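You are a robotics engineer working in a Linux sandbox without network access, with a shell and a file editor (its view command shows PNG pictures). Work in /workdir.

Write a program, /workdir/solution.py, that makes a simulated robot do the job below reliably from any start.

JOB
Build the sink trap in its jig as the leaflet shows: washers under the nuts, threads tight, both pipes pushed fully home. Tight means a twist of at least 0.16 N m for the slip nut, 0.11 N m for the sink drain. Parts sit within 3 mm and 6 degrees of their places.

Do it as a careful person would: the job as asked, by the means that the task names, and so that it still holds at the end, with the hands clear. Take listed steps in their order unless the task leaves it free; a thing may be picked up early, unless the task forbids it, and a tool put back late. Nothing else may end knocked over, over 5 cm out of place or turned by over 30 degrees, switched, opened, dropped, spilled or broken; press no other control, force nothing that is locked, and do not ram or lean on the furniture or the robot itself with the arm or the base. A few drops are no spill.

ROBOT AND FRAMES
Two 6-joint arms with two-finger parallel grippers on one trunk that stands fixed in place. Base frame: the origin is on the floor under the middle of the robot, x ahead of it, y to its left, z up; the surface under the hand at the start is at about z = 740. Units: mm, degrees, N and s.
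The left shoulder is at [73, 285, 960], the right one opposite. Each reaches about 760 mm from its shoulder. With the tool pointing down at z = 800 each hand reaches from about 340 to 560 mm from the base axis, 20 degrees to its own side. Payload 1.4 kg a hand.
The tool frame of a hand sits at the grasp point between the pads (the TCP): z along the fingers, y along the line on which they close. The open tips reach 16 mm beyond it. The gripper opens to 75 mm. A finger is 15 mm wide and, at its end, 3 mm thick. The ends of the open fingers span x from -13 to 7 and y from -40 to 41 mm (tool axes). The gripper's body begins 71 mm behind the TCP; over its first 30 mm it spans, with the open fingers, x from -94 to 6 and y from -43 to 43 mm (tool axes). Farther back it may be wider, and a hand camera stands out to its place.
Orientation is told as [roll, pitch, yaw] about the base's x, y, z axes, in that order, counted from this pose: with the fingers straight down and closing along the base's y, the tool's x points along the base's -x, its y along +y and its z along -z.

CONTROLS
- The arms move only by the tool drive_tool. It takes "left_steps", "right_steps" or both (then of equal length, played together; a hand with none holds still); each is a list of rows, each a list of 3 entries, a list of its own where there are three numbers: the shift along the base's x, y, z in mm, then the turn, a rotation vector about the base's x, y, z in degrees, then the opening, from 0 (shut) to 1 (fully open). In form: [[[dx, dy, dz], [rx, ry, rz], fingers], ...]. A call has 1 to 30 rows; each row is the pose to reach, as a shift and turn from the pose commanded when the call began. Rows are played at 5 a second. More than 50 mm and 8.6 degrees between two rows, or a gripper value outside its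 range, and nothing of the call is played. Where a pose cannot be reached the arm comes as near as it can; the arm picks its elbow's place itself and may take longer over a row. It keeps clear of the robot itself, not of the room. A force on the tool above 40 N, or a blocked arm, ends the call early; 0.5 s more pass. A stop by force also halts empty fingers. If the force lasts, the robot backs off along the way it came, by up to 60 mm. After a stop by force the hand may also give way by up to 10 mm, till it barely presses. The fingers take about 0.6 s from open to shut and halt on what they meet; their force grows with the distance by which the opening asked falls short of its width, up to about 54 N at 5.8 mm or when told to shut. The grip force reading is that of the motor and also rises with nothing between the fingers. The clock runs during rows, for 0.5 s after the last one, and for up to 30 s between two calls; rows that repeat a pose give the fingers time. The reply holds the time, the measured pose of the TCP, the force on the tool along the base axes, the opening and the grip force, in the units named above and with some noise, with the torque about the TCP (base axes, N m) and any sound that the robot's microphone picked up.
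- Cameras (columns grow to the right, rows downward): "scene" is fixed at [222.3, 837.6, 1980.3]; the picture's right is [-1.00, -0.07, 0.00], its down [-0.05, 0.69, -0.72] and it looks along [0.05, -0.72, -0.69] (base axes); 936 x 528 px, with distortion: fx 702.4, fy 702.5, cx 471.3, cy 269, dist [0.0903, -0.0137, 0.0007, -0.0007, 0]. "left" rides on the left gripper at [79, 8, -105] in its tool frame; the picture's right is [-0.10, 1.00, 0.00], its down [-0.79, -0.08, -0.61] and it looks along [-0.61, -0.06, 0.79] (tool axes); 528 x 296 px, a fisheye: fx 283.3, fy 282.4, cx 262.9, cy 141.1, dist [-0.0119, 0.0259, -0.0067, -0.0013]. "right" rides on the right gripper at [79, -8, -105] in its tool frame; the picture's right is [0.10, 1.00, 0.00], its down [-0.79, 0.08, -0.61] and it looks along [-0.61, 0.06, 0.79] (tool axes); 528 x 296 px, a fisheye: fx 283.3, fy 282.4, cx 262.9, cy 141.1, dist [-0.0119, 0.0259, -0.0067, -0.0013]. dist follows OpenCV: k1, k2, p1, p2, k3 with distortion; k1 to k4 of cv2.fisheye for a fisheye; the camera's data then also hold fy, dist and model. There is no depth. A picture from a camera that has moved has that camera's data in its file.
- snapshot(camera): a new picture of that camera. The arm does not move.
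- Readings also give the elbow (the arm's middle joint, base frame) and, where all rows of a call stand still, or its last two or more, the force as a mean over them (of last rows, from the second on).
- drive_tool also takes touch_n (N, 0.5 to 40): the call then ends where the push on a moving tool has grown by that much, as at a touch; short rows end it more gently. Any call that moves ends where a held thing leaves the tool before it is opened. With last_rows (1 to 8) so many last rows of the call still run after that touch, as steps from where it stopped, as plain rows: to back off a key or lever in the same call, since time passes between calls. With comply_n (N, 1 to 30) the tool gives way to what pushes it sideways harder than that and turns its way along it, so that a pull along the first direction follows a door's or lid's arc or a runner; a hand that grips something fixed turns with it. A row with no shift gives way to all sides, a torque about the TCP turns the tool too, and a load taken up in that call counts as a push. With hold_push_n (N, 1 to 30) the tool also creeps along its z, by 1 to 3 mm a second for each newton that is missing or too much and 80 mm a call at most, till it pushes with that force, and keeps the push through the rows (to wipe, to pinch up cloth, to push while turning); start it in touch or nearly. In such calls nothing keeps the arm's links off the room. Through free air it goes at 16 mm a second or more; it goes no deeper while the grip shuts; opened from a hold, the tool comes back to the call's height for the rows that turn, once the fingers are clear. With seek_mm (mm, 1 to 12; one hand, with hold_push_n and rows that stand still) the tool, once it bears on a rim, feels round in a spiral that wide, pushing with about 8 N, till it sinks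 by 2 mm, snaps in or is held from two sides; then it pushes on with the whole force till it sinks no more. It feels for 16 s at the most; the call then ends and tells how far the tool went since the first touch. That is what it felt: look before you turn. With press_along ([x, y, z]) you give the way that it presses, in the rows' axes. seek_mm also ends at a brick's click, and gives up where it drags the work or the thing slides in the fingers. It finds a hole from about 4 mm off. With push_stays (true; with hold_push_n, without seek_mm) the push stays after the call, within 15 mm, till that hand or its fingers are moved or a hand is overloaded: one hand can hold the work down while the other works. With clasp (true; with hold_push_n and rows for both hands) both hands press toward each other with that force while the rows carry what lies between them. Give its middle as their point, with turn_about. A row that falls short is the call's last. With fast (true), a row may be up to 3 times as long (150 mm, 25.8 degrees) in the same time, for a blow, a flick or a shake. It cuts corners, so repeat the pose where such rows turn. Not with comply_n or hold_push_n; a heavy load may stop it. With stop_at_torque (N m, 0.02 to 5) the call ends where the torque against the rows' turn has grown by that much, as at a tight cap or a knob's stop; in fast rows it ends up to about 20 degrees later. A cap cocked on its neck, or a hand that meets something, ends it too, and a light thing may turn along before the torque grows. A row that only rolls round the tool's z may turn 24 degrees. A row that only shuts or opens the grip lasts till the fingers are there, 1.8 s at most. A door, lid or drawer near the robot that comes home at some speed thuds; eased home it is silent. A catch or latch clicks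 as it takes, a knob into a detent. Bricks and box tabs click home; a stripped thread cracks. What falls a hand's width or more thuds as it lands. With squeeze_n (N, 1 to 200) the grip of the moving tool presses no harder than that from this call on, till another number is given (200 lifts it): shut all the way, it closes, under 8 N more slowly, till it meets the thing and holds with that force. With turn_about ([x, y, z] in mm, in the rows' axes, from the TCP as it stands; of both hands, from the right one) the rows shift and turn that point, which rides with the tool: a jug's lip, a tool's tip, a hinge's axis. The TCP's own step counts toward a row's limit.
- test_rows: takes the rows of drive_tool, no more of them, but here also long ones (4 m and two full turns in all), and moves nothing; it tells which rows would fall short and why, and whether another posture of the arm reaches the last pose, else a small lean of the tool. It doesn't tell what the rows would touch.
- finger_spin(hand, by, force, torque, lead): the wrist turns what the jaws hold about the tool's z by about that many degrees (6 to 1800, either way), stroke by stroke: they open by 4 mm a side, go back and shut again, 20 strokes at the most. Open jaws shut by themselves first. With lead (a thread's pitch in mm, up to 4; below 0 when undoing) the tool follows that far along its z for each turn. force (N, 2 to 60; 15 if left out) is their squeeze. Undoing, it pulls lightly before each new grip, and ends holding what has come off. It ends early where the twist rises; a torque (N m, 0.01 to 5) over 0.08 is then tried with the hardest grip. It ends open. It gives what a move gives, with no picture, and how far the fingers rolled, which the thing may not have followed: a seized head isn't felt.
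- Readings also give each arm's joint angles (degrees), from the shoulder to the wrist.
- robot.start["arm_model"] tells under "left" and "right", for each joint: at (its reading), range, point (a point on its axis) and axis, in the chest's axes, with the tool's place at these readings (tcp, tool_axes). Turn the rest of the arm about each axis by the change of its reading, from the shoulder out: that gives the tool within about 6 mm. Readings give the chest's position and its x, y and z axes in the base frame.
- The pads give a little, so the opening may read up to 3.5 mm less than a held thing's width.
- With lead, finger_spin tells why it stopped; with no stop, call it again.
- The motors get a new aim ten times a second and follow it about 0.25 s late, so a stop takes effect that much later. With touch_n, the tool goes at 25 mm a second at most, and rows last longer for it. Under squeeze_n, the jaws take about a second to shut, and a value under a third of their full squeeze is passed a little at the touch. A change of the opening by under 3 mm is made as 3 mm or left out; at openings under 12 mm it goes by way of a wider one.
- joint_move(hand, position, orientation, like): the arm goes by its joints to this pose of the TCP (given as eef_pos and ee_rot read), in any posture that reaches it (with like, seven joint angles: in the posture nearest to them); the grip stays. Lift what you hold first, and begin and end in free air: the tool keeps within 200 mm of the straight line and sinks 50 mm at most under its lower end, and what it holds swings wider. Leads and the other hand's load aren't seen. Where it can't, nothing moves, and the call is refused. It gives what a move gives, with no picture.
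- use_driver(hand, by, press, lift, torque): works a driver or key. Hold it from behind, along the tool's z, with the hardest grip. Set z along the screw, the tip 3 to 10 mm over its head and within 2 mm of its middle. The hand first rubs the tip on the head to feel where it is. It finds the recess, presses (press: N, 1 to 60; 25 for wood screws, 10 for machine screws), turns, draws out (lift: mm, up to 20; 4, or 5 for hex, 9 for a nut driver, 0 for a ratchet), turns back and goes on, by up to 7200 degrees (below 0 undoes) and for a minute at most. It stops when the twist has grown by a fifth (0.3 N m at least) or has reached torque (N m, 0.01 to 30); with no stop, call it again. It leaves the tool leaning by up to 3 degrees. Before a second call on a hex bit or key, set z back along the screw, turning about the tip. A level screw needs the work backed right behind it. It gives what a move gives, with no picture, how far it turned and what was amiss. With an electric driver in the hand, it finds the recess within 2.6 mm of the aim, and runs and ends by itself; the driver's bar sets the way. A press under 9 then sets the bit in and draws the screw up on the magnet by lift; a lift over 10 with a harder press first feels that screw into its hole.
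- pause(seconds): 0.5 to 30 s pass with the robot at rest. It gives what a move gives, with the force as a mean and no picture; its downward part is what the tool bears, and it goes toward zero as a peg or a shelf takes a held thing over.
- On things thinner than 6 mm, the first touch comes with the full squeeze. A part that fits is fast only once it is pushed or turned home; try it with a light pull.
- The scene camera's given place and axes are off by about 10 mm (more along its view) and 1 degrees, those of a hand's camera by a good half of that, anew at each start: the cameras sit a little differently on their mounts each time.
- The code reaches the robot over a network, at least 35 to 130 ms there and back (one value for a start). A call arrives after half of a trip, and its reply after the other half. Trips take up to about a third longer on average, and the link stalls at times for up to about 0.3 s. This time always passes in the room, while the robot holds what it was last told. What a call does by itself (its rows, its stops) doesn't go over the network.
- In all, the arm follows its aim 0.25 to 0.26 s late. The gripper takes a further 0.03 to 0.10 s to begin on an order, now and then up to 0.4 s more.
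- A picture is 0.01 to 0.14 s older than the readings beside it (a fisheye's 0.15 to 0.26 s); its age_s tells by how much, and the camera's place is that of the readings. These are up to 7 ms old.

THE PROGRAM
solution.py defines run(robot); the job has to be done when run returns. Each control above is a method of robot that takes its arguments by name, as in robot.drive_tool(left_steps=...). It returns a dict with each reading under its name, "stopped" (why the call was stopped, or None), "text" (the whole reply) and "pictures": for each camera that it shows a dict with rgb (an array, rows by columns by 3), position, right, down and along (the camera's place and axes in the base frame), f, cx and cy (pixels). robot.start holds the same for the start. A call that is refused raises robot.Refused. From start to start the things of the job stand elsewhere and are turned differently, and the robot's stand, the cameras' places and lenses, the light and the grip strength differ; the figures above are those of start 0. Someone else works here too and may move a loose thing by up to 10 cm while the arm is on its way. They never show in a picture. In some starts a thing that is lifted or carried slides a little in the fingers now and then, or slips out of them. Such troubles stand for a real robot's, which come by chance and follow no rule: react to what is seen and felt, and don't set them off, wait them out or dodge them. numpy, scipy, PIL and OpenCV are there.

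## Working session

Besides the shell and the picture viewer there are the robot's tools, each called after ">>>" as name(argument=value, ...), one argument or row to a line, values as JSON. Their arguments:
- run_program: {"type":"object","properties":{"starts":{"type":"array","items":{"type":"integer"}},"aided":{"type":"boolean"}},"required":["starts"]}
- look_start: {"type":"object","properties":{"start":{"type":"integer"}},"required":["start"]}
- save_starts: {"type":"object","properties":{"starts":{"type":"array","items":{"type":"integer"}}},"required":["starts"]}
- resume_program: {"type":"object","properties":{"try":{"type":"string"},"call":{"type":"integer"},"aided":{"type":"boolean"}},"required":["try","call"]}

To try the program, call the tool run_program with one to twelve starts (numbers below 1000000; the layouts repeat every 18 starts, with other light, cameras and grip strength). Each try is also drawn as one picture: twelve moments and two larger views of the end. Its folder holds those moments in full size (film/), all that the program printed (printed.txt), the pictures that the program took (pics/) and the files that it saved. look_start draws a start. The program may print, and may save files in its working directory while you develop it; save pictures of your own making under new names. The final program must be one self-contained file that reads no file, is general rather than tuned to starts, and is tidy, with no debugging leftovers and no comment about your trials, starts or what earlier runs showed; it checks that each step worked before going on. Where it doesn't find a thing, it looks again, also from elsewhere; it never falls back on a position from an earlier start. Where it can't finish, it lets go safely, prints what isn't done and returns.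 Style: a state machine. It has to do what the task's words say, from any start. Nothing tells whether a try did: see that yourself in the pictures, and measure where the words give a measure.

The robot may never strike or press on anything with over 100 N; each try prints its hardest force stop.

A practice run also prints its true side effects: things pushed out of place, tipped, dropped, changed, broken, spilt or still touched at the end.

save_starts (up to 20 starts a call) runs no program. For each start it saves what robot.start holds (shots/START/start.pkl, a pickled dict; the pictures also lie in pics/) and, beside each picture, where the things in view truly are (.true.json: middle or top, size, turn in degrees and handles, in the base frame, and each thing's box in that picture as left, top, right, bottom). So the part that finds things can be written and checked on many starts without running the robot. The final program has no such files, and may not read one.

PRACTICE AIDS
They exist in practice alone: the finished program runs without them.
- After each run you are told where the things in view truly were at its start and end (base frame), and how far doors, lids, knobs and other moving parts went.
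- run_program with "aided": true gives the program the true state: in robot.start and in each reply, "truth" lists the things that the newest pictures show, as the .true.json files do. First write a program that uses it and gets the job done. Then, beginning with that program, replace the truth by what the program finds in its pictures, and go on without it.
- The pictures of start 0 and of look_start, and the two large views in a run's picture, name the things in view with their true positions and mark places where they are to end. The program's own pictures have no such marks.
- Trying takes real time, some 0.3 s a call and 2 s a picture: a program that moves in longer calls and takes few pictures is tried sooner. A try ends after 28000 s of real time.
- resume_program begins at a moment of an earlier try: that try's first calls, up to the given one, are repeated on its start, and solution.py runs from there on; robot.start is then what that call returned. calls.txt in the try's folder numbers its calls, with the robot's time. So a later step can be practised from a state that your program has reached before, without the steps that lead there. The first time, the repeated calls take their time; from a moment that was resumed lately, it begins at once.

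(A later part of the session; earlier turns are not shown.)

```bash
cd /workdir; cat src/d_hand.py src/e_kin.py src/f_arm.py src/g_models.py src/h_calibrate.py
```

```text
# ---------------------------------------------------------------- the gripper
# Finger points are (x, u, z) in the tool's frame, with u counted outward from the pad.

FULL_OPENING = 75.0
FINGER_TIP = [(-17.6, 0.5, 1.9), (-4.4, 0.1, 14.5), (7.4, 0.5, 16.0), (6.5, 3.0, 14.5), (6.65, 7.65, -12.5)]
FINGER_EDGES = {-1: [(-46.6, 1.9, -35.6)] + FINGER_TIP + [(6.4, 23.7, -50.1), (3.8, 25.7, -63.0)],
                1: [(-55.2, 1.8, -46.2)] + FINGER_TIP + [(7.1, 24.7, -55.1), (6.8, 25.0, -62.0)]}
SLIDER_EDGES = ([(7.25, -8.0, -64.9), (7.25, -33.0, -64.9)], [(3.3, -35.3, -65.1), (1.5, -35.3, -71.7)])
FINGER_BALLS = np.array([  # x, u, z, radius
    (5.3, 1.6, 14.3, 1.7), (1.0, 1.6, 14.0, 1.7), (-3.2, 1.6, 13.3, 1.7),
    (4.8, 2.1, 9.5, 2.2), (-1.5, 2.1, 9.0, 2.2), (-7.5, 2.1, 8.0, 2.2),
    (4.3, 2.7, 3.0, 2.7), (-5.0, 2.7, 2.5, 2.7), (-14.0, 2.7, 1.5, 2.7),
    (3.6, 3.5, -5.0, 3.5), (-8.0, 3.5, -5.0, 3.5), (-19.0, 3.5, -5.5, 3.5),
    (2.5, 4.6, -15.0, 4.7), (-11.0, 4.6, -15.0, 4.7), (-25.0, 4.6, -15.0, 4.7),
    (0.5, 7.0, -27.0, 7.5), (-16.0, 7.0, -27.0, 7.5), (-32.0, 7.0, -27.0, 7.5),
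    (-2.0, 10.5, -41.0, 10.5), (-21.0, 10.5, -41.0, 10.5), (-40.0, 10.5, -41.0, 10.5),
    (-3.0, 14.0, -57.0, 14.0), (-29.0, 14.0, -57.0, 14.0), (-55.0, 14.0, -57.0, 14.0), (-78.0, 13.0, -68.0, 15.0)])
BODY_BALLS = np.array([(x, y, -78.0, 17.0) for x in (-82, -56, -30, -4) for y in (-32, -11, 11, 32)]
                      + [(-44, 0, -105, 36), (-44, 0, -135, 36), (15, 0, -118, 15), (42, 0, -118, 14), (62, 0, -116, 14)])


def finger_points(points, side, finger, opening):
    P = np.array(points, float)
    P[..., 1] = side * finger * (P[..., 1] + opening / 2)
    return P


def nominal_seat(side):
    """The hand camera's pose in the tool's frame, as designed."""
    return shift(79, -8 * side, -105) @ rot_z(90 - 5.6 * side) @ rot_x(-37.75)


def finger_shape(side, opening):
    lines = [finger_points(FINGER_EDGES[finger], side, finger, opening) for finger in (-1, 1)]
    lines += [finger_points(edge, side, -1, opening) for edge in SLIDER_EDGES]
    return Shape([Lines(*map(list, lines))], (0, 0, -20), 1.0)


def hand_blocks(side, opening):
    """Corners of convex blocks that cover what the hand's own camera sees of it."""
    blocks = [[(x, y, z) for x in (-94, 9) for y in (-47, 47) for z in (-71, -100)],
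              finger_points([(x, u, z) for x in (-15, 7.5) for u in (-35.5, 25) for z in (-64.8, -80)], side, -1, opening),
              finger_points([(x, u, z) for x in (-94, -70) for u in (-35.5, 25) for z in (-64.8, -80)], side, 1, opening)]
    for finger, edge in FINGER_EDGES.items():
        blocks.append(finger_points(FINGER_TIP, side, finger, opening))
        upper = edge[:2] + edge[5:] + [(-70, 2, -63), (-70, 25, -63), (7, 25, -72), (7, 3, -63)]
        blocks.append(finger_points(upper, side, finger, opening))
    return [np.array(block, float) for block in blocks]


@functools.lru_cache(maxsize=200)
def hand_balls(side, opening):
    """Balls (x, y, z, radius) that cover the gripper and its camera."""
    fingers = [finger_points(FINGER_BALLS, side, finger, opening) for finger in (-1, 1)]
    return np.vstack(fingers + [BODY_BALLS, [(83, -8 * side, -110, 24)]])


# ---------------------------------------------------------------- arm kinematics

TOOL_DOWN = np.diag([-1.0, 1.0, -1.0, 1.0])
JOINT_LOW = np.array([-148.0, -88.0, 22.0, -88.0, 3.0, -118.0])
JOINT_HIGH = np.array([173.0, 118.0, 175.0, 88.0, 177.0, 118.0])
WRIST_TO_TCP = np.array([44.0, 0.0, 166.3])
UPPER_ARM, FOREARM, WRIST_LINK = 264.0, np.array([-60.0, 0.0, 245.0]), 74.0
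DEAD_BAND = np.array([0.25, 1.25, 0.85, 0.7, 0.7, 0.5])
STIFFNESS = np.radians([80.0, 80.0, 80.0, 10.0, 10.0, 10.0])  # N m per degree


class Kinematics:
    """One arm's links. side is +1 for the right arm and -1 for its mirror image, the left one."""

    def __init__(self, side):
        self.side = side
        self.base = np.array([60.0, -300.0 * side, 960.0])

    def frames(self, q):
        s, q = self.side, np.moveaxis(np.asarray(q, float), -1, 0)
        F = [shift(self.base) @ rot_z(s * q[0])]
        for link in (shift(20, 0, 0) @ rot_y(q[1]), shift(0, 0, UPPER_ARM) @ rot_y(q[2]), shift(FOREARM) @ rot_y(q[3]),
                     shift(0, 0, WRIST_LINK) @ rot_x(s * (q[4] - 90)), rot_z(s * q[5]), shift(WRIST_TO_TCP)):
            F.append(F[-1] @ link)
        return F

    def tool(self, q):
        return self.frames(q)[-1]

    def axes(self, F):
        signs = (self.side, 1, 1, 1, self.side, self.side)
        return [sign * f[..., :3, column] for f, sign, column in zip(F, signs, (2, 1, 1, 1, 0, 2))]

    def jacobian(self, q, point):
        """Shift of a point that rides with the tool (mm) and turn of the tool (degrees) for each degree of each joint."""
        F = self.frames(q)
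        axes = np.array(self.axes(F))
        return np.hstack([np.radians(np.cross(axes, point - np.array([f[:3, 3] for f in F[:6]]))), axes]).T

    def gravity(self, q):
        """Rough torque of the arm's weight on each joint, N m."""
        F = self.frames(q)
        masses = ((1, 1.3, (0, 0, 132, 1)), (2, 1.0, (-50, 0, 130, 1)), (3, 0.45, (0, 0, 55, 1)), (5, 1.0, (10, 0, 60, 1)))
        middles = [(k, mass, F[k] @ middle) for k, mass, middle in masses]
        torques = []
        for j, axis in enumerate(self.axes(F)):
            moment = sum(mass * (middle - F[j][..., 3]) for k, mass, middle in middles if k >= j)
            torques.append(9.81e-3 * (axis[..., 1] * moment[..., 0] - axis[..., 0] * moment[..., 1]))
        return np.stack(torques, -1)

    def joints(self, T):
        """Joint angles for tool poses; a pose too far away gives a stretched elbow, beyond its range."""
        s = self.side
        wrist = T[..., :3, 3] - T[..., :3, :3] @ WRIST_TO_TCP - self.base
        azimuth = np.degrees(np.arctan2(wrist[..., 1], wrist[..., 0]))
        M = rot_z(-azimuth) @ T
        sway = np.degrees(np.arcsin(np.clip(-M[..., 1, 2], -1, 1)))
        pitch = (np.degrees(np.arctan2(M[..., 0, 2], M[..., 2, 2])) + 60) % 360 - 60
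        roll = np.degrees(np.arctan2(M[..., 1, 0], M[..., 1, 1]))
        r = np.hypot(wrist[..., 0], wrist[..., 1]) - 20 - WRIST_LINK * np.sin(np.radians(pitch))
        z = wrist[..., 2] - WRIST_LINK * np.cos(np.radians(pitch))
        a, b = UPPER_ARM, norm(FOREARM)
        cosine = (r * r + z * z - a * a - b * b) / (2 * a * b)
        bend = np.arccos(np.clip(cosine, -1, 1))
        shoulder = np.degrees(np.arctan2(r, z) - np.arctan2(b * np.sin(bend), a + b * np.cos(bend)))
        elbow = np.degrees(bend + np.arctan2(-FOREARM[0], FOREARM[2])) - 100 * np.maximum(cosine - 1, 0)
        return np.stack([s * azimuth, shoulder, elbow, pitch - shoulder - elbow, 90 + s * sway, s * roll], -1)


def joint_margin(q):
    return np.minimum(q - JOINT_LOW, JOINT_HIGH - q).min(-1)


# How an arm truly stands differs from its readings by joint offsets, by sag and by the play of its gears.
ARM_ERROR_SPREAD = np.array([2.5] * 6 + [0.001, 0.05, 0.1, 0.4, 0.4, 0.001] + [0.06] * 6)


def arm_bends(errors, gravity, lean):
    sag = errors[6:12] + [0, 0.06, 0, 0.4, 0.3, 0]
    return errors[:6] + sag * (gravity - [0, 9, 5, 0, 0, 0]) - (0.06 + errors[12:]) * lean


# ---------------------------------------------------------------- moving an arm

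HOME = np.array([0.0, -12.0, 97.0, 70.0, 90.0, 0.0])
JOINT_SETS = np.array([[(k >> j) & 1 for j in range(6)] for k in range(64)], float)


class Trouble(Exception):
    """A step did not work out; the message says how."""


class Arm:
    """One arm. Its joints stick within a dead band round their command, so it is commanded joint by joint."""
    JERK_ON, JERK_BACK = np.array([0.22, 0.12, 0.12, 0.11, 0.09, 0.09]), np.array([0.25, 0.33, 0.33, 0.26, 0.18, 0.18])

    def __init__(self, robot, name, arms):
        self.robot, self.name, self.arms = robot, name, arms
        self.side = 1 if name == 'right' else -1
        self.links = Kinematics(self.side)
        self.errors = np.zeros(len(ARM_ERROR_SPREAD))
        self.seat = nominal_seat(self.side)
        self.fingers, self.squeeze = 1.0, 200.0
        self.held, self.hold, self.width = None, IDENTITY, 0.0
        self.extra_lag = {-1: np.zeros(6), 1: np.zeros(6)}
        self.way = np.zeros(6)
        self.read(robot.start)
        self.command, self.in_step = self.q, False

    @property
    def other(self):
        return next(arm for arm in self.arms if arm is not self)

    def read(self, reply):
        told = shift(reply[self.name + '_eef_pos'])
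        told[:3, :3] = Rotation.from_euler('xyz', reply[self.name + '_ee_rot'], degrees=True).as_matrix()
        self.q = np.delete(np.array(reply[self.name + '_joint angles'], float), 2)
        miss = difference(self.links.tool(self.q), told @ TOOL_DOWN) / [0.05, 0.05, 0.05, 0.03, 0.03, 0.03]
        J = self.links.jacobian(self.q, told[:3, 3]) / np.array([0.05, 0.05, 0.05, 0.03, 0.03, 0.03])[:, None]
        self.q = self.q + np.linalg.solve(J.T @ J + np.eye(6) / 0.03 ** 2, J.T @ miss)
        self.opening = float(reply[self.name + '_gripper_width'])
        self.force = np.array(reply[self.name + '_contact_force'], float)

    def call(self, control, **arguments):
        reply = getattr(self.robot, control)(**arguments)
        for arm in self.arms:
            arm.read(reply)
        return reply

    # -- where the hand is

    def lean(self):
        return np.clip(2 * (self.command - self.q) / DEAD_BAND, -1, 1)

    def true_joints(self, q, lean=0.0):
        return q + arm_bends(self.errors, self.links.gravity(q), lean)

    def tool(self):
        return self.links.tool(self.true_joints(self.q, self.lean()))

    def readings_for(self, q):
        """The readings at which the joints truly stand at q."""
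        return q - arm_bends(self.errors, self.links.gravity(q), 0.0)

    def look(self):
        picture = HandPicture(self.robot.snapshot(camera=self.name)['pictures'][self.name], self)
        picture.place()
        return picture

    # -- commands

    def lag(self, q, way):
        """How far the command runs ahead of joints that move the given way."""
        band = np.array([0.18, 0.13 * max(self.links.gravity(q)[1], 4.0), 0.9, 0.72, 0.68, 0.55])
        extra = np.where(way > 0, self.extra_lag[1], self.extra_lag[-1])
        return way * band + [0, 0.07, -0.3, 0, 0, 0] + np.abs(way) * extra

    def row_count(self, a, b):
        """How many rows it takes at least to go from one set of joint angles to another."""
        probe = self.links.tool(np.linspace(a, b, 9))
        steps = as_nudge(inv(probe[:-1]) @ probe[1:])
        return 8 * max(np.linalg.norm(steps[:, :3], axis=1).max() / 42, np.linalg.norm(steps[:, 3:], axis=1).max() / 7.8,
                       np.abs(b - a).max() / 80)

    def rows_to(self, commands):
        rows = [self.command]
        for command in np.clip(commands, JOINT_LOW, JOINT_HIGH):
            rows += list(np.linspace(rows[-1], command, int(self.row_count(rows[-1], command)) + 2)[1:])
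        return rows[1:]

    def eased(self, a, b):
        """The way from a to b, begun and ended gently, so that the arm does not swing."""
        count = self.row_count(a, b)
        speeds = np.sin(np.linspace(0, np.pi, int(1.15 * count + 2.2 * np.sqrt(count)) + 4)[1:-1]) ** 1.5
        speeds = np.minimum(speeds, 0.8 if count > 8 else 1.0)
        return list(a + np.outer(np.cumsum(speeds) / speeds.sum(), b - a))

    def play(self, commands, rest=1, **options):
        """Run through joint commands. Returns why the robot stopped early, or None."""
        rows = self.rows_to(list(commands) + [commands[-1]] * rest)
        while rows:
            batch, rows = rows[:30], rows[30:]
            origin = self.links.tool(self.command)
            steps = [difference(origin, T) for T in self.links.tool(np.array(batch))]
            steps = [[step[:3].tolist(), step[3:].tolist(), self.fingers] for step in steps]
            reply = self.call('drive_tool', squeeze_n=self.squeeze, **{self.name + '_steps': steps}, **options)
            self.command = batch[-1]
            stopped = reply['stopped'] or next((key for key in reply if 'out of reach' in key), None)
            if stopped:
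                self.command, self.in_step, self.way = self.q, False, np.zeros(6)
                return stopped
        return None

    def jump(self, q):
        """Go by the robot's own joint move, after which the command is known exactly."""
        T = self.links.tool(q)
        angles = Rotation.from_matrix((T @ TOOL_DOWN)[:3, :3]).as_euler('xyz', degrees=True)
        reply = self.call('joint_move', hand=self.name, position=T[:3, 3].tolist(), orientation=angles.tolist(),
                          like=np.insert(q, 2, 0.0).tolist())
        self.command, self.in_step = (self.q, False) if reply['stopped'] else (np.array(q, float), True)

    def follow(self, path, rest=1, load=0.0, **options):
        """Take the joints along a path, leading each one by its lag. load is added to every command."""
        commands, here, command, way = [], self.q, self.command, self.way
        for q in path:
            moving = np.abs(q - here) > 0.15
            way = np.where(moving, np.sign(q - here), way)
            command = np.where(moving, q + self.lag(q, way) + load, command)
            here = np.where(moving, q, here)
            commands.append(command)
        self.way = way
        return self.play(commands, rest, **options)

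    def step(self, change):
        """Move the joints by a small change and learn their lag from how they answer."""
        before, way = self.q, np.sign(change)
        lead = self.command - self.q
        expected = self.lag(self.q, way)
        loaded = (way == self.way) & (way * (lead - expected) > -0.45)
        self.way = np.where(way != 0, way, self.way)
        stopped = self.play([np.where(way == 0, self.command, self.q + change + np.where(loaded, lead, expected - 0.1 * way))])
        if not stopped:
            surprise = np.clip(self.command - self.q - self.lag(self.q, way), -0.5, 0.5)
            for sign in (-1, 1):
                moved = (way == sign) & (sign * (self.q - before) > 0.1)
                self.extra_lag[sign] = np.clip(self.extra_lag[sign] + 0.4 * surprise * moved, -0.8, 0.8)
        return stopped

    def best_change(self, miss, point, weights):
        """The joint changes expected to leave the least weighted miss, given that a joint that moves also jerks."""
        A, b = weights @ self.links.jacobian(self.true_joints(self.q), point), weights @ miss
        B = A * JOINT_SETS[:, None]
        changes = np.linalg.solve(B.swapaxes(1, 2) @ B + 0.02 * np.eye(6), (b @ B)[..., None])[..., 0] * JOINT_SETS
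        jerk = np.where(np.sign(changes) == self.way, self.JERK_ON, self.JERK_BACK) * JOINT_SETS
        left = np.sum((changes @ A.T - b) ** 2, 1) + 0.6 * jerk ** 2 @ np.sum(A * A, 0)
        return changes[np.argmin(left)]

    def settle(self, goal, aim, tries=6):
        """Bring the tool to a pose as closely as the aim asks. Returns the weighted miss that is left."""
        for attempt in range(tries + 1):
            miss, point = aim.miss(self.tool(), goal)
            left = norm(aim.weights @ miss)
            if left < 1.0 or attempt == tries:
                break
            change = self.best_change(miss, point, aim.weights)
            if not change.any():
                break
            if self.step(change):
                raise Trouble('the %s hand ran into something' % self.name)
        return left

    def grip(self, opening=0.0, squeeze=200.0):
        self.fingers, self.squeeze = float(np.clip(opening / FULL_OPENING, 0, 1)), squeeze
        return self.play([self.command], rest=2)


class Aim:
    """How exactly a point of the tool is to be placed: across and along an axis, in tilt and in spin about the axis."""

    def __init__(self, point=(0, 0, 0), axis=UP, across=1.0, along=1.0, tilt=1.5, spin=3.0):
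        self.point = np.array(point, float)
        on = np.outer(unit(axis), unit(axis))
        self.weights = np.zeros((6, 6))
        self.weights[:3, :3] = on / along + (np.eye(3) - on) / across
        self.weights[3:, 3:] = on / spin + (np.eye(3) - on) / tilt

    def miss(self, tool, goal):
        here = tool @ shift(self.point)
        return difference(here, goal @ shift(self.point)), here[:3, 3]


class HandPicture(Picture):
    """A hand camera's picture, with the state of the arm that took it."""

    def __init__(self, data, arm):
        super().__init__(data)
        self.arm, self.q, self.lean, self.opening = arm, arm.q, arm.lean(), arm.opening
        self.whole, self.kind, self.other_q = self.free, None, arm.other.q

    def place(self):
        """Work out the camera's pose, and which pixels the gripper covers, from the present calibration."""
        self.tool = self.arm.links.tool(self.arm.true_joints(self.q, self.lean))
        self.pose = self.tool @ self.arm.seat
        covered = np.zeros(self.whole.shape, np.uint8)
        for block in hand_blocks(self.arm.side, self.opening):
            for corners in block[ConvexHull(block, qhull_options='QJ').simplices]:
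                self.paint(covered, apply(inv(self.arm.seat), corners), 1)
        self.free = self.whole & (cv2.dilate(covered, np.ones((5, 5), np.uint8)) == 0)


# ---------------------------------------------------------------- the jig and the parts
# Each part's frame has z up as it is assembled, and its origin at its lowest point.

def rectangle(x0, x1, y0, y1, z):
    return [(x0, y0, z), (x1, y0, z), (x1, y1, z), (x0, y1, z), (x0, y0, z)]


def jig_shape():
    """The jig, with x from SINK to WALL and its labels toward -y."""
    plate, wall, cheek = 10.1, 85.8, 76.5
    solids, lines = [Box((-110, -60, 0), (110, 60, plate))], [rectangle(-110, 110, -60, 60, z) for z in (0, plate)]
    for s in (-1, 1):
        solids += [Box((s * 58.1, -32, plate), (s * 78.2, 32, wall - 1.7)), Box((s * 61, -32, plate), (s * 78.2, 32, wall))]
        lines += [rectangle(s * 19.8, s * 60.6, -53, -38.1, plate), rectangle(s * 61, s * 78.2, -32, 32, wall),
                  [(s * 78.2, -32, plate), (s * 78.2, 32, plate)]]
        for u in (-1, 1):
            solids.append(Box((s * 31.15, u * 17.9, plate), (s * 78.2, u * 32, cheek - 1.7)))
            lines += [[(s * 78.2, u * 32, wall), (s * 78.2, u * 32, plate), (s * 31.15, u * 32, plate),
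                       (s * 31.15, u * 32, cheek), (s * 58.1, u * 32, cheek)],
                      [(s * 31.15, u * 32, plate), (s * 31.15, u * 17.9, plate), (s * 31.15, u * 17.9, cheek - 2.9)],
                      [(s * 31.15, u * 32, cheek), (s * 31.15, u * 20.8, cheek)]]
    return Shape(solids + [Lines(*lines)], (0, 0, 30), 130, 1.5)


def turned_shape(profile, rings):
    profile = np.array(profile, float)
    (radius, top), bottom = profile.max(0), profile[:, 1].min()
    return Shape([Turned(profile, profile[rings])], (0, 0, (top + bottom) / 2), np.hypot(radius, (top - bottom) / 2) + 1, 0.6)


def bend_leg(length):
    profile = [(14, 0), (17.5, 0), (17.5, length - 30), (21.5, length - 28), (21.5, length), (20, length),
               (20, length - 3), (16.2, length - 3.1), (16.2, length - 26), (14, length - 26)]
    return Turned(profile, profile[3:6])


def pipe(length):
    return Turned([(14, 0), (16, 0), (16, length), (14, length)], [(16, length), (14, length)])


JIG = jig_shape()
BEND = Shape([(Elbow(40, 17.5, 180), shift(0, 0, 57.5) @ rot_x(-90)), (bend_leg(72.5), shift(-40, 0, 57.5)),
              (bend_leg(52.5), shift(40, 0, 57.5))], (0, 0, 70), 90)
WALL_ARM = Shape([(pipe(45), shift(0, 0, 45) @ rot_x(180)), (Elbow(30, 16, 90), shift(30, 0, 45) @ rot_x(90) @ rot_z(90)),
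                  (pipe(125), shift(30, 0, 75) @ rot_y(90))], (70, 0, 50), 105)
TAILPIECE = turned_shape([(14, 0), (16, 0), (16, 85), (14, 85)], [0, 1, 2, 3])
NUT = turned_shape([(22, 0), (25.5, 0), (25.5, 18), (24.5, 20), (16.85, 20), (16.85, 16.6), (22, 16.6)], [0, 1, 3, 4, 5])
DRAIN = turned_shape([(16.5, 0), (20, 0), (20, 37), (29, 37), (29, 39), (18, 39), (16.5, 36.5)], [0, 1, 3, 4, 5])
FLANGE = turned_shape([(16.8, 0), (29, 0), (29, 6.7), (25.2, 11.7), (21.5, 16), (16.8, 16)], [0, 1, 2, 5])
WASHER = turned_shape([(16.5, 0), (18.1, 0), (19, 9.8), (16.5, 9.8)], [1, 2, 3])
GASKET = turned_shape([(10.6, 0), (13, 0), (13, 7.3), (16, 7.3), (16, 9.8), (10.6, 9.8)], [1, 3, 4, 5])
STRAINER = turned_shape([(0, 0), (16.5, 0), (16.5, 12), (21, 12), (21, 13.5), (3, 13.5), (3, 21), (6.3, 21), (6.3, 31.5),
                         (4.3, 33.5), (0, 33.5)], [1, 4, 7, 9])
BOARD = Shape([Box((-110, -67.5, 0), (110, 67.5, 14)), Lines(*[rectangle(-110, 110, -67.5, 67.5, z) for z in (0, 14)])],
              (0, 0, 7), 130, 1.5)
PEGS = Shape([(Turned([(0, 14), (r, 14), (r, top), (0, top)], []), shift(x, y, 0))
              for x, y, r, top in ((-75, -35, 17, 22), (-5, -35, 17, 22), (65, -35, 14, 22), (-75, 30, 13, 34))], (0, 0, 20), 110)
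LEAFLET = Shape([(Box((-225, 0, 0), (225, 150, 340)), rot_x(-30))], (0, 150, 110), 300, 3.0)
LEAFLET_FACE = apply(rot_x(-33), [(-222, 0, 0), (222, 0, 0), (222, 0, 340), (-222, 0, 340)])
JIG_LABELS = [np.array(rectangle(s * 17, s * 64, -56, -35, 10)[:4], float) for s in (-1, 1)]


# ---------------------------------------------------------------- colours and calibration

TABLE, NEUTRAL, WOOD, BROWN, BLUE, RED, UNKNOWN = range(7)
WHITE, CHROME = 7, 8  # two kinds of NEUTRAL
HUES = np.array([(-0.24, -0.13), (0.0, 0.0), (0.24, -0.42), (0.33, -0.24), (-0.3, 0.28), (0.7, -0.1)], np.float32)


def colours(picture):
    """Each pixel's colour class, with the grey gripper as the white balance."""
    light = np.log(cv2.GaussianBlur(picture.rgb.astype(np.float32), (0, 0), 0.8) + 4)
    hue = np.dstack([light[..., 0] - light[..., 1], light[..., 2] - light[..., 1]])
    hue -= np.median(hue[picture.whole & ~picture.free], 0)
    kind = np.argmin(np.sum((hue[:, :, None] - HUES) ** 2, -1), -1).astype(np.uint8)
    table = light[..., 1][(kind == TABLE) & picture.free]
    light = light[..., 1] - np.median(table if len(table) > 500 else light[..., 1])
    timber = (kind == WOOD) | (kind == BROWN)
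    kind[timber] = np.where(light[timber] - 0.8 * (hue[..., 1][timber] + 0.33) > -0.15, WOOD, BROWN)
    kind[~picture.free] = UNKNOWN
    return kind


def seat_camera(arm, pictures):
    """Find how the camera sits on the hand from the edges of the open fingers, in the mean of several pictures."""
    mean = copy.copy(pictures[0])
    mean.rgb, mean.free = np.mean([p.rgb for p in pictures], 0), mean.whole
    nominal, fingers, found = nominal_seat(arm.side), finger_shape(arm.side, mean.opening), []
    spread = np.array([4, 4, 7, 0.35, 0.35, 0.35])
    for depth in (-14, -7, 0, 7, 14):
        start = inv(nominal @ shift(0, 0, depth))
        outline = Outline(mean, fingers, start)
        x = np.append(apply(inv(nominal), (0, 0, -10)) - apply(slid(outline, start, 32)[0], (0, 0, -10)), np.zeros(3))
        for stages in ((8, 5, 3), (2, 2)):
            outline = Outline(mean, fingers, inv(nominal @ nudge(x)))
            x, _ = fit(lambda x: [inv(nominal @ nudge(x))], [outline], spread, stages, x)
        found.append((outline.support(inv(nominal @ nudge(x))), nominal @ nudge(x)))
    support, arm.seat = max(found, key=lambda pair: pair[0])
    return support


class Sighting:
    """The jig's pose in one picture, with the weight that each direction of it deserves."""
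    ARM_NOISE = np.array([0.5, 0.5, 0.5, 0.12, 0.12, 0.12])

    def __init__(self, picture, T, information):
        self.arm, self.q, self.lean, self.T = picture.arm, picture.q, picture.lean, T
        self.gravity = self.arm.links.gravity(self.q)
        chain = np.stack([1e3 * as_nudge(inv(T) @ nudge(1e-3 * e) @ T) for e in np.eye(6)], 1)
        covariance = 2 * np.linalg.inv(information) + chain @ np.diag(self.ARM_NOISE ** 2) @ chain.T
        self.weights = np.linalg.cholesky(np.linalg.inv(covariance)).T


def sight_jig(picture, guesses, others=()):
    """Fit the jig from each guess of its pose in the camera's frame. Returns the best support and its sighting."""
    best = 0.0, None
    for T, stages in guesses:
        for reaches in stages:
            outline = Outline(picture, JIG, T, others)
            x, information = fit(lambda x: [T @ nudge(x)], [outline], [20, 20, 20, 5, 5, 5], reaches)
            T = T @ nudge(x)
        support = outline.support(T) * min(1.0, outline.count / 120)
        if support > best[0]:
            best = support, Sighting(picture, T, information)
    return best


def search_jig(picture):
    """Look for the jig round the largest brown patch that lies on the table."""
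    kind = colours(picture)
    count, labels, stats, _ = cv2.connectedComponentsWithStats((kind == BROWN).astype(np.uint8))
    for label in 1 + np.argsort(-stats[1:, cv2.CC_STAT_AREA])[:2]:
        patch = labels == label
        border = (cv2.dilate(patch.astype(np.uint8), np.ones((15, 15), np.uint8)) > 0) & ~patch
        if patch.sum() < 700 or np.mean(kind[border] == TABLE) < 0.25 or np.mean(picture.free[border]) < 0.75:
            continue
        middle = np.median(picture.on_level(np.argwhere(patch)[:, ::-1], TABLE_Z + 25), 0) - 25 * UP
        trials = []
        for yaw in heading(middle) - 90 + np.arange(-72, 73, 9):
            T = inv(picture.pose) @ shift(middle) @ rot_z(yaw)
            outline = Outline(picture, JIG, T, spacing=5)
            if outline.count > 30:
                T = slid(outline, T, 24)[0]
                trials.append((outline.match_at(T, np.zeros((1, 2)))[0], T))
        trials.sort(key=lambda pair: -pair[0])
        return sight_jig(picture, [(T, ((10, 8, 6), (5, 3, 2))) for _, T in trials[:3]])
    return 0.0, None


def calibrate(arms, sightings, jig):
    """Fit both arms' errors and the jig's pose to all sightings of the jig. Returns the jig's pose."""
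    groups = [[s for s in sightings if s.arm is arm] for arm in arms]
    stacks = [[np.array([getattr(s, key) for s in group]) for key in ('q', 'gravity', 'lean', 'T', 'weights')] for group in groups]
    level = shift(jig[0, 3], jig[1, 3], TABLE_Z) @ rot_z(heading(jig[:3, 0]))

    def misses(x):
        pose, rows = level @ shift(x[:3]) @ rot_z(x[3]), [x[:4] / [200, 200, 0.4, 30]]
        for arm, errors, (q, gravity, lean, T, weights) in zip(arms, x[4:].reshape(2, -1), stacks):
            rows.append(errors / ARM_ERROR_SPREAD)
            if len(q):
                camera = arm.links.tool(q + arm_bends(errors, gravity, lean)) @ arm.seat
                miss = (weights @ as_nudge(inv(camera @ T) @ pose)[..., None])[..., 0]
                rows.append((miss / (1 + np.sum(miss ** 2, 1, keepdims=True) / 40) ** 0.25).ravel())
        return np.concatenate(rows)

    x = least_squares(misses, np.concatenate([np.zeros(4)] + [arm.errors for arm in arms]), method='lm',
                      x_scale=np.concatenate([[5, 5, 0.4, 1], ARM_ERROR_SPREAD, ARM_ERROR_SPREAD]), ftol=1e-4).x
    for arm, errors in zip(arms, x[4:].reshape(2, -1)):
        arm.errors = errors
    return level @ shift(x[:3]) @ rot_z(x[3])
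```

```bash
cd /workdir; cat src/i_find.py src/j_space.py src/k_parts.py
```

```text
# ---------------------------------------------------------------- finding things

class Thing:
    """Something on the table. tilts are the turns about its x in which it can come to rest, the usual one first."""

    def __init__(self, name, shape, colour=CHROME, tilts=(0,), is_round=True, pose=None):
        self.name, self.shape, self.colour, self.tilts, self.is_round, self.pose = name, shape, colour, tilts, is_round, pose

    @property
    def middle(self):
        return apply(self.pose, self.shape.middle)

    def resting(self, tilt):
        """Its pose when it rests with this tilt, its middle over the origin."""
        T = rot_x(tilt) @ shift(-self.shape.middle)
        return shift(0, 0, -apply(T, self.shape.surface(1.5))[:, 2].min()) @ T

    def distance(self, P):
        return self.shape.distance(apply(inv(self.pose), P))


def evidence(picture, colour):
    """For each pixel, how much it speaks for (up to 1) or against (down to -1) a thing of this colour."""
    votes = np.array([-1, -1, -1, -1, -1, -1, 0], np.float32)
    votes[NEUTRAL] = 0 if colour == BLUE else -1
    votes[NEUTRAL if colour in (WHITE, CHROME) else colour] = 1
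    if colour == WHITE:  # white bleeds into its darker surroundings
        return cv2.erode(votes[picture.kind], np.ones((3, 3), np.uint8))
    return votes[picture.kind]


def stencil(xy, cell, half, sure=slice(None)):
    """Weights on a square grid that add up to 1 over the sure points and to -1 over a band round all of them."""
    def covered(points):
        mask = np.zeros((2 * half + 1, 2 * half + 1), np.uint8)
        i = np.clip(np.round(points / cell).astype(int) + half, 0, 2 * half)
        mask[i[:, 1], i[:, 0]] = 1
        return cv2.morphologyEx(mask, cv2.MORPH_CLOSE, np.ones((3, 3), np.uint8))

    whole, band = covered(xy), cv2.getStructuringElement(cv2.MORPH_ELLIPSE, (7, 7))
    outside, inside = cv2.dilate(whole, band) - whole, covered(xy[sure]) * (1 - 0.6 * cv2.erode(whole, band))
    return (inside / inside.sum() - outside / outside.sum()).astype(np.float32)


def seen_from_above(P):
    """Which of a surface's points are uppermost."""
    cells = np.round((P[:, :2] - P[:, :2].min(0)) / 2.5).astype(int)
    top = np.full(cells.max(0) + 1, -np.inf)
    np.maximum.at(top, tuple(cells.T), P[:, 2])
    return P[:, 2] > top[tuple(cells.T)] - 2


def shine(picture, shape, T):
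    """How much lighter than the table the lighter parts of a thing are; this tells white plastic from chrome."""
    P = shape.surface(3.0)
    uv = picture.project(apply(T, P[~shape.hides(P, inv(T)[:3, 3])]))
    uv, green = uv[picture.shows(uv)], picture.rgb[..., 1] + np.float32(4)
    if len(uv) < 10 or not np.any(picture.kind == TABLE):
        return 0.55
    return float(np.log(np.percentile(sample(green, uv[None]), 80) / np.median(green[picture.kind == TABLE])))


def plane_grid(xs, ys, z):
    x, y = np.meshgrid(xs, ys)
    return np.stack([x, y, np.full(x.shape, float(z))], -1)


class TopView:
    """Where the pictures show a colour, seen from above on one level."""
    CELL = 3.0

    def __init__(self, pictures, colour, jig, height, depth):
        self.turn = rot_z(heading(jig[:3, 0]))
        self.points = apply(jig, plane_grid(np.arange(-580, 581, self.CELL), np.arange(-330, depth, self.CELL), height))
        votes, weights = 0.0, 1e-3
        for picture in pictures:
            uv, ray = picture.pixels(self.points), self.points - picture.pose[:3, 3]
            trust = np.array([1, 1, 1, 0.1, 1, 1, 0], np.float32)[picture.kind]
            weight = sample(trust, uv) * (1e5 * ray[..., 2] / np.linalg.norm(ray, axis=-1) ** 3) ** 2
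            votes, weights = votes + weight * sample(evidence(picture, colour), uv), weights + weight
        self.map = (votes / weights).astype(np.float32)

    def erase(self, thing, margin):
        near = np.linalg.norm(self.points - thing.middle, axis=-1) < thing.shape.radius + margin
        self.map[near] = np.where(thing.distance(self.points[near]) < margin, -1, self.map[near])

    def best_places(self, weights_at, yaws, count, apart):
        """The best (score, pose) pairs for a pattern whose weights are given for each yaw."""
        scores = np.array([cv2.filter2D(self.map, -1, weights_at(yaw), borderType=cv2.BORDER_REPLICATE) for yaw in yaws])
        best, places = scores.max(0), []
        for _ in range(count):
            i = np.unravel_index(np.argmax(best), best.shape)
            places.append((best[i] / 2, shift(*self.points[i][:2], TABLE_Z) @ self.turn @ rot_z(yaws[np.argmax(scores[:, i[0], i[1]])])))
            best[np.linalg.norm(self.points - self.points[i], axis=-1) < apart] = -2
        return places

    def places_for(self, thing, tilt, count):
        rest = thing.resting(tilt)
        P, half = apply(rest, thing.shape.surface(1.5)), int(thing.shape.radius / self.CELL) + 4
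        lopsided = not thing.is_round or tilt % 180
        yaws = np.arange(0, 360, 6 if thing.shape.radius > 40 else 30) if lopsided else [0]
        places = self.best_places(lambda yaw: stencil(apply(rot_z(yaw), P)[:, :2], self.CELL, half), yaws, count, 30)
        return [T @ rest for score, T in places if score > 0.12]


def find_leaflet(pictures, jig):
    """The pose of the leaflet's lower edge."""
    view = TopView(pictures, NEUTRAL, jig, 0, 380)
    grid = view.CELL * plane_grid(np.arange(-85, 86), np.arange(-55, 56), 0)

    def weights_at(yaw):
        x, y, _ = np.moveaxis(apply(rot_z(-yaw), grid), -1, 0)
        inside = (np.abs(x) < 220) & (y > 0) & (y < 40)
        outside = (np.abs(x) < 240) & (np.abs(y) < 30) & ~inside
        return (inside / inside.sum() - outside / outside.sum()).astype(np.float32)

    score, pose = view.best_places(weights_at, np.arange(-30, 31, 2), 1, 0)[0]
    return pose if score > 0.5 else None


def in_camera(picture, things):
    return [(thing.shape, inv(picture.pose) @ thing.pose) for thing in things]


def silhouette_match(picture, thing, T, others, reach):
    """Slide a thing's silhouette, at pose T in the camera's frame, by up to `reach` mm onto its colour.

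    Returns the match (up to 1), the share of the silhouette that could be judged, and the pose.
    """
    cell = np.clip(thing.shape.radius / 35, 1.0, 2.5)
    middle = apply(T, thing.shape.middle)
    facing, depth = swing(UP, middle), norm(middle)
    half, play = int(1.15 * thing.shape.radius / cell) + 4, int(reach / cell)
    P = apply(inv(facing) @ T, thing.shape.surface(1.5))
    mirrors_no_table = seen_from_above(apply(picture.pose @ facing, P)) if thing.colour == CHROME else slice(None)
    weights = stencil(P[:, :2] / P[:, 2:] * depth, cell, half, mirrors_no_table)
    line = cell * np.arange(-half - play, half + play + 1)
    grid = apply(facing, plane_grid(line, line, depth))
    patch = sample(evidence(picture, thing.colour), picture.project(grid))
    known = sample((picture.kind != UNKNOWN).astype(np.float32), picture.project(grid))
    for shape, U in others:
        hidden = shape.hides(apply(inv(U), grid[::3, ::3].reshape(-1, 3) * (1 - 25 / depth)), inv(U)[:3, 3])
        known[np.kron(hidden.reshape(grid[::3, ::3].shape[:2]), np.ones((3, 3), bool))[:len(line), :len(line)]] = 0
    scores = cv2.matchTemplate(patch * known, weights, cv2.TM_CCORR)
    judged = cv2.matchTemplate(known, np.abs(weights), cv2.TM_CCORR)
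    away = np.linalg.norm(plane_grid(*[np.arange(-play, play + 1)] * 2, 0), axis=-1) / max(play, 1)
    i, j = np.unravel_index(np.argmax(scores / (judged + 0.5) - 0.1 * away ** 2), scores.shape)
    return scores[i, j] / (judged[i, j] + 0.05), judged[i, j] / 2, swing(middle, grid[half + i, half + j]) @ T


def locate(thing, guess, pictures, others, reach=20.0, least=0.0):
    """Fit a thing, starting from a guess of its pose, in the pictures that show it best. Returns a score and its pose."""
    shape, middle = thing.shape, apply(guess, thing.shape.middle)
    others = [other for other in others if norm(other.middle - middle) < other.shape.radius + shape.radius + 90]
    skin = apply(guess, shape.surface(8.0))
    worth = {p: np.mean(p.shows(p.pixels(skin))) ** 2 * 300 / max(norm(p.pose[:3, 3] - middle), 150) for p in pictures}
    views = []
    for p in sorted(pictures, key=worth.get, reverse=True)[:5]:
        if worth[p] > 0.1 * max(worth.values()) > 0:
            match, judged, T = silhouette_match(p, thing, inv(p.pose) @ guess, in_camera(p, others), reach)
            views.append((judged * worth[p] + 1e-6, match, p, p.pose @ T))
    views = sorted(views, key=lambda view: -view[0])[:3]
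    if not views:
        return 0.0, guess
    weights, matches, pictures, poses = zip(*[view for view in views if view[0] > 0.2 * views[0][0]])
    match = np.average(matches, weights=weights)
    if match < least:
        return 0.0, guess

    rays = [unit(apply(T, shape.middle) - p.pose[:3, 3]) for p, T in zip(pictures, poses)]
    across = [np.eye(3) - np.outer(ray, ray) for ray in rays]
    prior = np.diag([0.01, 0.01, 0.15])
    centre = np.linalg.solve(prior + sum(across), prior @ middle + sum(A @ p.pose[:3, 3] for A, p in zip(across, pictures)))
    start = shift(centre - middle) @ guess
    slips = [turn_vector(swing(centre - p.pose[:3, 3], ray))@p.pose[:3, :3] for p, ray in zip(pictures, rays)]

    def pose_of(x):
        return about(centre, nudge(x)) @ start

    def poses_of(x):
        return [turn(slip) @ inv(p.pose) @ pose_of(x) for p, slip in zip(pictures, x[6:].reshape(-1, 3))]

    x, spread = np.append(np.zeros(6), slips), [10, 10, 4, 3, 3, 8] + [0.5, 0.5, 0.2] * len(pictures)
    for stages in ((6, 4), (3, 2)):
        outlines = [Outline(p, shape, T, in_camera(p, others)) for p, T in zip(pictures, poses_of(x))]
        x, _ = fit(poses_of, outlines, spread, stages, x)
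    support = np.average([outline.support(T) for outline, T in zip(outlines, poses_of(x))], weights=weights)
    match = np.average([silhouette_match(p, thing, T, in_camera(p, others), 2)[0] for p, T in zip(pictures, poses_of(x))], weights=weights)
    light = np.average([shine(p, shape, T) for p, T in zip(pictures, poses_of(x))], weights=weights)
    doubt = {WHITE: 0.6 - light, CHROME: light - 0.5}.get(thing.colour, 0.0)
    locate.last = (match, support, np.array(light))
    return (match + support) / 2 - 0.5 * max(doubt, 0.0), pose_of(x)


# ---------------------------------------------------------------- keeping clear of things

FAR, ROOMY = 40.0, 22.0
LEVERS = np.radians([650.0, 600.0, 450.0, 260.0, 200.0, 110.0])  # mm that the hand moves for a degree of each joint
LINK_BALLS = {1: [(0, 0, 80, 42), (0, 0, 140, 40), (0, 0, 200, 40), (0, 0, 264, 46)],
              2: [(-45, 0, 55, 40), (-60, 0, 105, 36), (-60, 0, 150, 36), (-60, 0, 195, 36), (-60, 0, 245, 46)],
              3: [(0, 0, 37, 40), (0, 0, 74, 46)]}
TRUNK = Thing('trunk', Shape([Box((-70, -420, 825), (147, 420, 890)), Box((-90, -45, 890), (0, 45, 1600))], (0, 0, 900), 700, 5.0),
              pose=IDENTITY)


def moved_balls(T, balls):
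    balls = np.asarray(balls, float)
    P = apply(T, balls[:, :3])
    return np.concatenate([P, np.broadcast_to(balls[:, 3:], P.shape[:-1] + (1,))], -1)


def load_balls(thing, hold):
    """Balls that cover a thing held at pose `hold` in the tool's frame."""
    P = thing.shape.surface(14.0 if thing.shape.radius > 40 else 10.0)
    return moved_balls(hold, np.hstack([P, np.ones((len(P), 1))]))


def tool_balls(arm, opening=None):
    """Balls, in the tool's frame, that cover the hand and what it holds now."""
    balls = hand_balls(arm.side, arm.opening if opening is None else opening)
    return balls if arm.held is None else np.vstack([balls, load_balls(arm.held, arm.hold)])


def arm_balls(arm, q, on_tool):
    """The balls of the links, then those on the tool, in the base frame, for true joint angles q."""
    F = arm.links.frames(q)
    return np.concatenate([moved_balls(F[k], balls) for k, balls in LINK_BALLS.items()] + [moved_balls(F[-1], on_tool)], -2)


def ball_things(balls):
    """An arm's balls as two obstacles: its links and its hand."""
    things = []
    for group in np.split(balls, [sum(map(len, LINK_BALLS.values()))]):
        middle = group[:, :3].mean(0)
        radius = np.max(np.linalg.norm(group[:, :3] - middle, axis=1) + group[:, 3])
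        things.append(Thing('arm', Shape([Balls(group)], middle, radius, 2.0), pose=IDENTITY))
    return things


def gaps(balls, things):
    """The least distance, up to FAR, from each set of balls to the table and the things."""
    P, r = balls[..., :3], balls[..., 3]
    gap = np.minimum(P[..., 2] - TABLE_Z - r, FAR)
    for thing in things:
        near = np.linalg.norm(P - thing.middle, axis=-1) - r < thing.shape.radius + FAR
        if near.any():
            gap[near] = np.minimum(gap[near], thing.distance(P[near]) - r[near])
    return gap.min(-1)


def ball_gap(some, others):
    some, others = some.reshape(-1, 4), others.reshape(-1, 4)
    return (cdist(some[:, :3], others[:, :3]) - some[:, 3:] - others[:, 3]).min()


def travel(a, b):
    """A measure, in mm, of the way between two sets of joint angles."""
    return np.linalg.norm((np.asarray(b) - a) * LEVERS, axis=-1)


def cheapest_route(start, moves, is_goal, effort=4000):
    """Best-first search that tests a move only once it looks best. Returns the moves' details, or None.

    moves(state) yields (cost, estimate of the rest, next state, test); test() gives None or (further cost, detail).
    """
    order = itertools.count()
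    heap, reached = [(0.0, next(order), 0.0, start, None, [])], set()
    while heap and effort > 0:
        estimate, _, cost, state, test, route = heapq.heappop(heap)
        if state in reached:
            continue
        if test is not None:
            effort -= 1
            result = test()
            if result is not None:
                heapq.heappush(heap, (estimate + result[0], next(order), cost + result[0], state, None, route + [result[1]]))
        elif is_goal(state):
            return route
        else:
            reached.add(state)
            for step, rest, following, test in moves(state):
                heapq.heappush(heap, (cost + step + rest, next(order), cost + step, following, test, route))
    return None


def find_path(arm, start, goal, on_tool, things, chance):
    """Joint angles to pass through from start to goal, with room to spare except close to the two ends."""
    ends = np.array([start, goal])
    tight = gaps(arm_balls(arm, ends, on_tool), things) - 1.5
    tools = arm.links.tool(ends)
    backed = [shift(0, 0, up) @ tools @ shift(0, 0, -back) for up, back in ((50, 0), (0, 50), (40, 40), (110, 0), (80, 60), (170, 50))]
    homes = [[q[0], *HOME[1:]] for q in ends] + [[q[0], -25, 90, *q[3:]] for q in ends]
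    centres = np.vstack([ends, homes])
    scattered = centres[chance.integers(len(centres), size=60)] + chance.normal(size=(60, 6)) * [15, 15, 15, 20, 20, 30]
    vias = np.vstack([arm.links.joints(np.vstack(backed)), homes, scattered])
    vias = vias[joint_margin(vias) > 3]
    nodes = np.vstack([ends, vias[gaps(arm_balls(arm, vias, on_tool), things) > ROOMY + 5]])

    def test(i, j):
        Q = np.linspace(nodes[i], nodes[j], int(travel(nodes[i], nodes[j]) / 12) + 2)
        needed = np.minimum(ROOMY, np.min([gap + 0.08 * travel(end, Q) for gap, end in zip(tight, ends)], 0))
        return (0.0, nodes[j]) if np.all(gaps(arm_balls(arm, Q, on_tool), things) > needed) else None

    def moves(i):
        for j, (step, rest) in enumerate(zip(travel(nodes[i], nodes), travel(nodes[1], nodes))):
            yield step + 40, rest, j, functools.partial(test, i, j)

    return cheapest_route(0, moves, lambda i: i == 1, 300)


def outward(azimuth, tilt, roll=0.0):
    """Orientation of a tool that leans from straight down toward an azimuth."""
    return rot_z(azimuth) @ rot_y(-np.asarray(tilt, float)) @ TOOL_DOWN @ rot_z(roll)


def viewpoints(arm, target, near, far, dip, chance, count=2500):
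    """True joint angles at which the camera sees a target `dip` degrees beyond the fingertips, and their ranges."""
    R = outward(heading(target - arm.links.base) + chance.uniform(-55, 55, count), chance.uniform(-25, 45, count),
                chance.uniform(-45, 45, count))
    ranges = chance.uniform(near, far, count)
    seen = apply(arm.seat @ rot_x(dip), ranges[:, None] * UP)
    Q = arm.links.joints(shift(target) @ R @ shift(-seen))
    usable = joint_margin(Q) > 4
    return Q[usable], ranges[usable]


# ---------------------------------------------------------------- the parts, how they can be held and where they go

CORNER, TIP, PAD = (4.0, 0, 12.5), (1.5, 0, 10.5), (-1.0, 0, 6.0)  # points of the finger pads, in the tool's frame
SINK_MOUTH, WALL_MOUTH = np.array([-40.0, 0, 130.0]), np.array([40.0, 0, 110.0])  # in the bend's frame
SOCKET_DEPTH = 26.0


class Part(Thing):
    """A part of the trap. It is gripped across its round stretches: (frame with z along the axis, width, pad point, cost)."""

    def __init__(self, name, shape, colour, tilts, stretches, is_round=True, squeeze=200.0, passable=True):
        super().__init__(name, shape, colour, tilts, is_round)
        self.squeeze, self.passable, self.fitted = squeeze, passable, False
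        self.spins = rot_z(np.arange(0.0, 360.0, 10.0 if is_round else 360.0))
        leans = np.arange(-180.0, 180.0, 7.5 if is_round else 15.0)
        turns = outward(*[a.ravel() for a in np.meshgrid([0.0] if is_round else np.arange(0.0, 360.0, 15.0), leans)])
        grips = np.vstack([frame @ turns @ shift(-np.array(pad)) for frame, width, pad, cost in stretches])
        widths, costs = np.repeat([(width, cost) for frame, width, pad, cost in stretches], len(turns), 0).T
        free = np.zeros(len(grips), bool)
        for width, side in itertools.product(set(widths), (-1, 1)):
            balls = moved_balls(grips[widths == width], hand_balls(side, width + 4))
            free[widths == width] = ((shape.distance(balls[..., :3]) - balls[..., 3]).min(1) > 0.8) & (free[widths == width] | (side < 0))
        self.grips, self.widths, self.grip_costs = grips[free], widths[free], costs[free]

    def goes(self, base, place, way=(0, 0, -1), run=20.0, mouth=(0, 0, 0), stroke=0.0):
        """It belongs at `place` in the frame of `base`, and gets there by `run` mm along `way`, in its own frame.

        mouth is its point that has to be watched; a screw needs room for a stroke of so many degrees.
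        """
        self.base, self.place, self.way, self.run = base, place, np.array(way, float), run
        self.mouth, self.stroke = np.array(mouth, float), stroke
        return self

    def goal(self):
        """Its pose in the finished trap."""
        return (self.base.goal() if isinstance(self.base, Part) and not self.base.fitted else self.base.pose) @ self.place


def make_parts(jig):
    """The parts in the leaflet's order."""
    def at(z, x=0.0):
        return shift(x, 0, z)

    bend = Part('trap bend', BEND, WHITE, (87, -87), is_round=False,
                stretches=[(at(117, -40), 43, PAD, 0), (at(97, 40), 43, PAD, 0), (at(80, -40), 35, PAD, 0), (at(66, 40), 35, PAD, 5)])
    bend.goes(jig, at(10.1), run=75, mouth=(0, 0, 75))
    washers = [Part('slip washer', WASHER, BLUE, (0,), [(at(7.5), 38, CORNER, 0)], squeeze=5.0, passable=False)
               .goes(bend, shift(mouth - 3 * UP), run=14) for mouth in (SINK_MOUTH, WALL_MOUTH)]
    nuts = [Part('slip nut', NUT, WHITE, (0, 180, 90), [(at(11), 51, TIP, 0)])
            .goes(bend, shift(mouth - 4 * UP), run=22, stroke=50) for mouth in (SINK_MOUTH, WALL_MOUTH)]
    tailpiece = Part('tailpiece', TAILPIECE, CHROME, (90, 79, 0), [(at(z), 32, PAD, 0) for z in (12, 30, 55, 72)])
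    tailpiece.goes(bend, shift(SINK_MOUTH - SOCKET_DEPTH * UP), run=SOCKET_DEPTH + 22)
    arm = Part('wall arm', WALL_ARM, WHITE, (-90, 90), is_round=False,
               stretches=[(at(47), 32, TIP, 0)] + [(at(75, x) @ rot_y(90), 32, PAD, 0.1 * x) for x in (45, 85, 125)])
    arm.goes(bend, shift(WALL_MOUTH - SOCKET_DEPTH * UP), run=SOCKET_DEPTH + 22)
    flange = Part('wall flange', FLANGE, CHROME, (0, 180), [(at(6.3), 58, CORNER, 10), (at(3.5), 58, PAD, 0)])
    flange.goes(arm, at(75, 130.5) @ rot_y(-90), way=(0, 0, 1), run=52, mouth=(0, 0, 16))
    gasket = Part('gasket', GASKET, RED, (0, 180), [(at(8.5), 32, CORNER, 0)], squeeze=5.0, passable=False)
    gasket.goes(tailpiece, at(85 - 7.3), run=18)
    drain = Part('sink drain', DRAIN, CHROME, (0, 180, 76), [(at(38), 58, PAD, 0), (at(14), 40, PAD, 20)])
    drain.goes(tailpiece, at(85 - 3), run=18, stroke=50)
    strainer = Part('strainer', STRAINER, CHROME, (0, 35, 69), [(at(27), 12.6, TIP, 0)], passable=False)
    strainer.goes(drain, at(39 - 12), run=22)
    return [bend, *washers, *nuts, tailpiece, arm, flange, gasket, drain, strainer]
```

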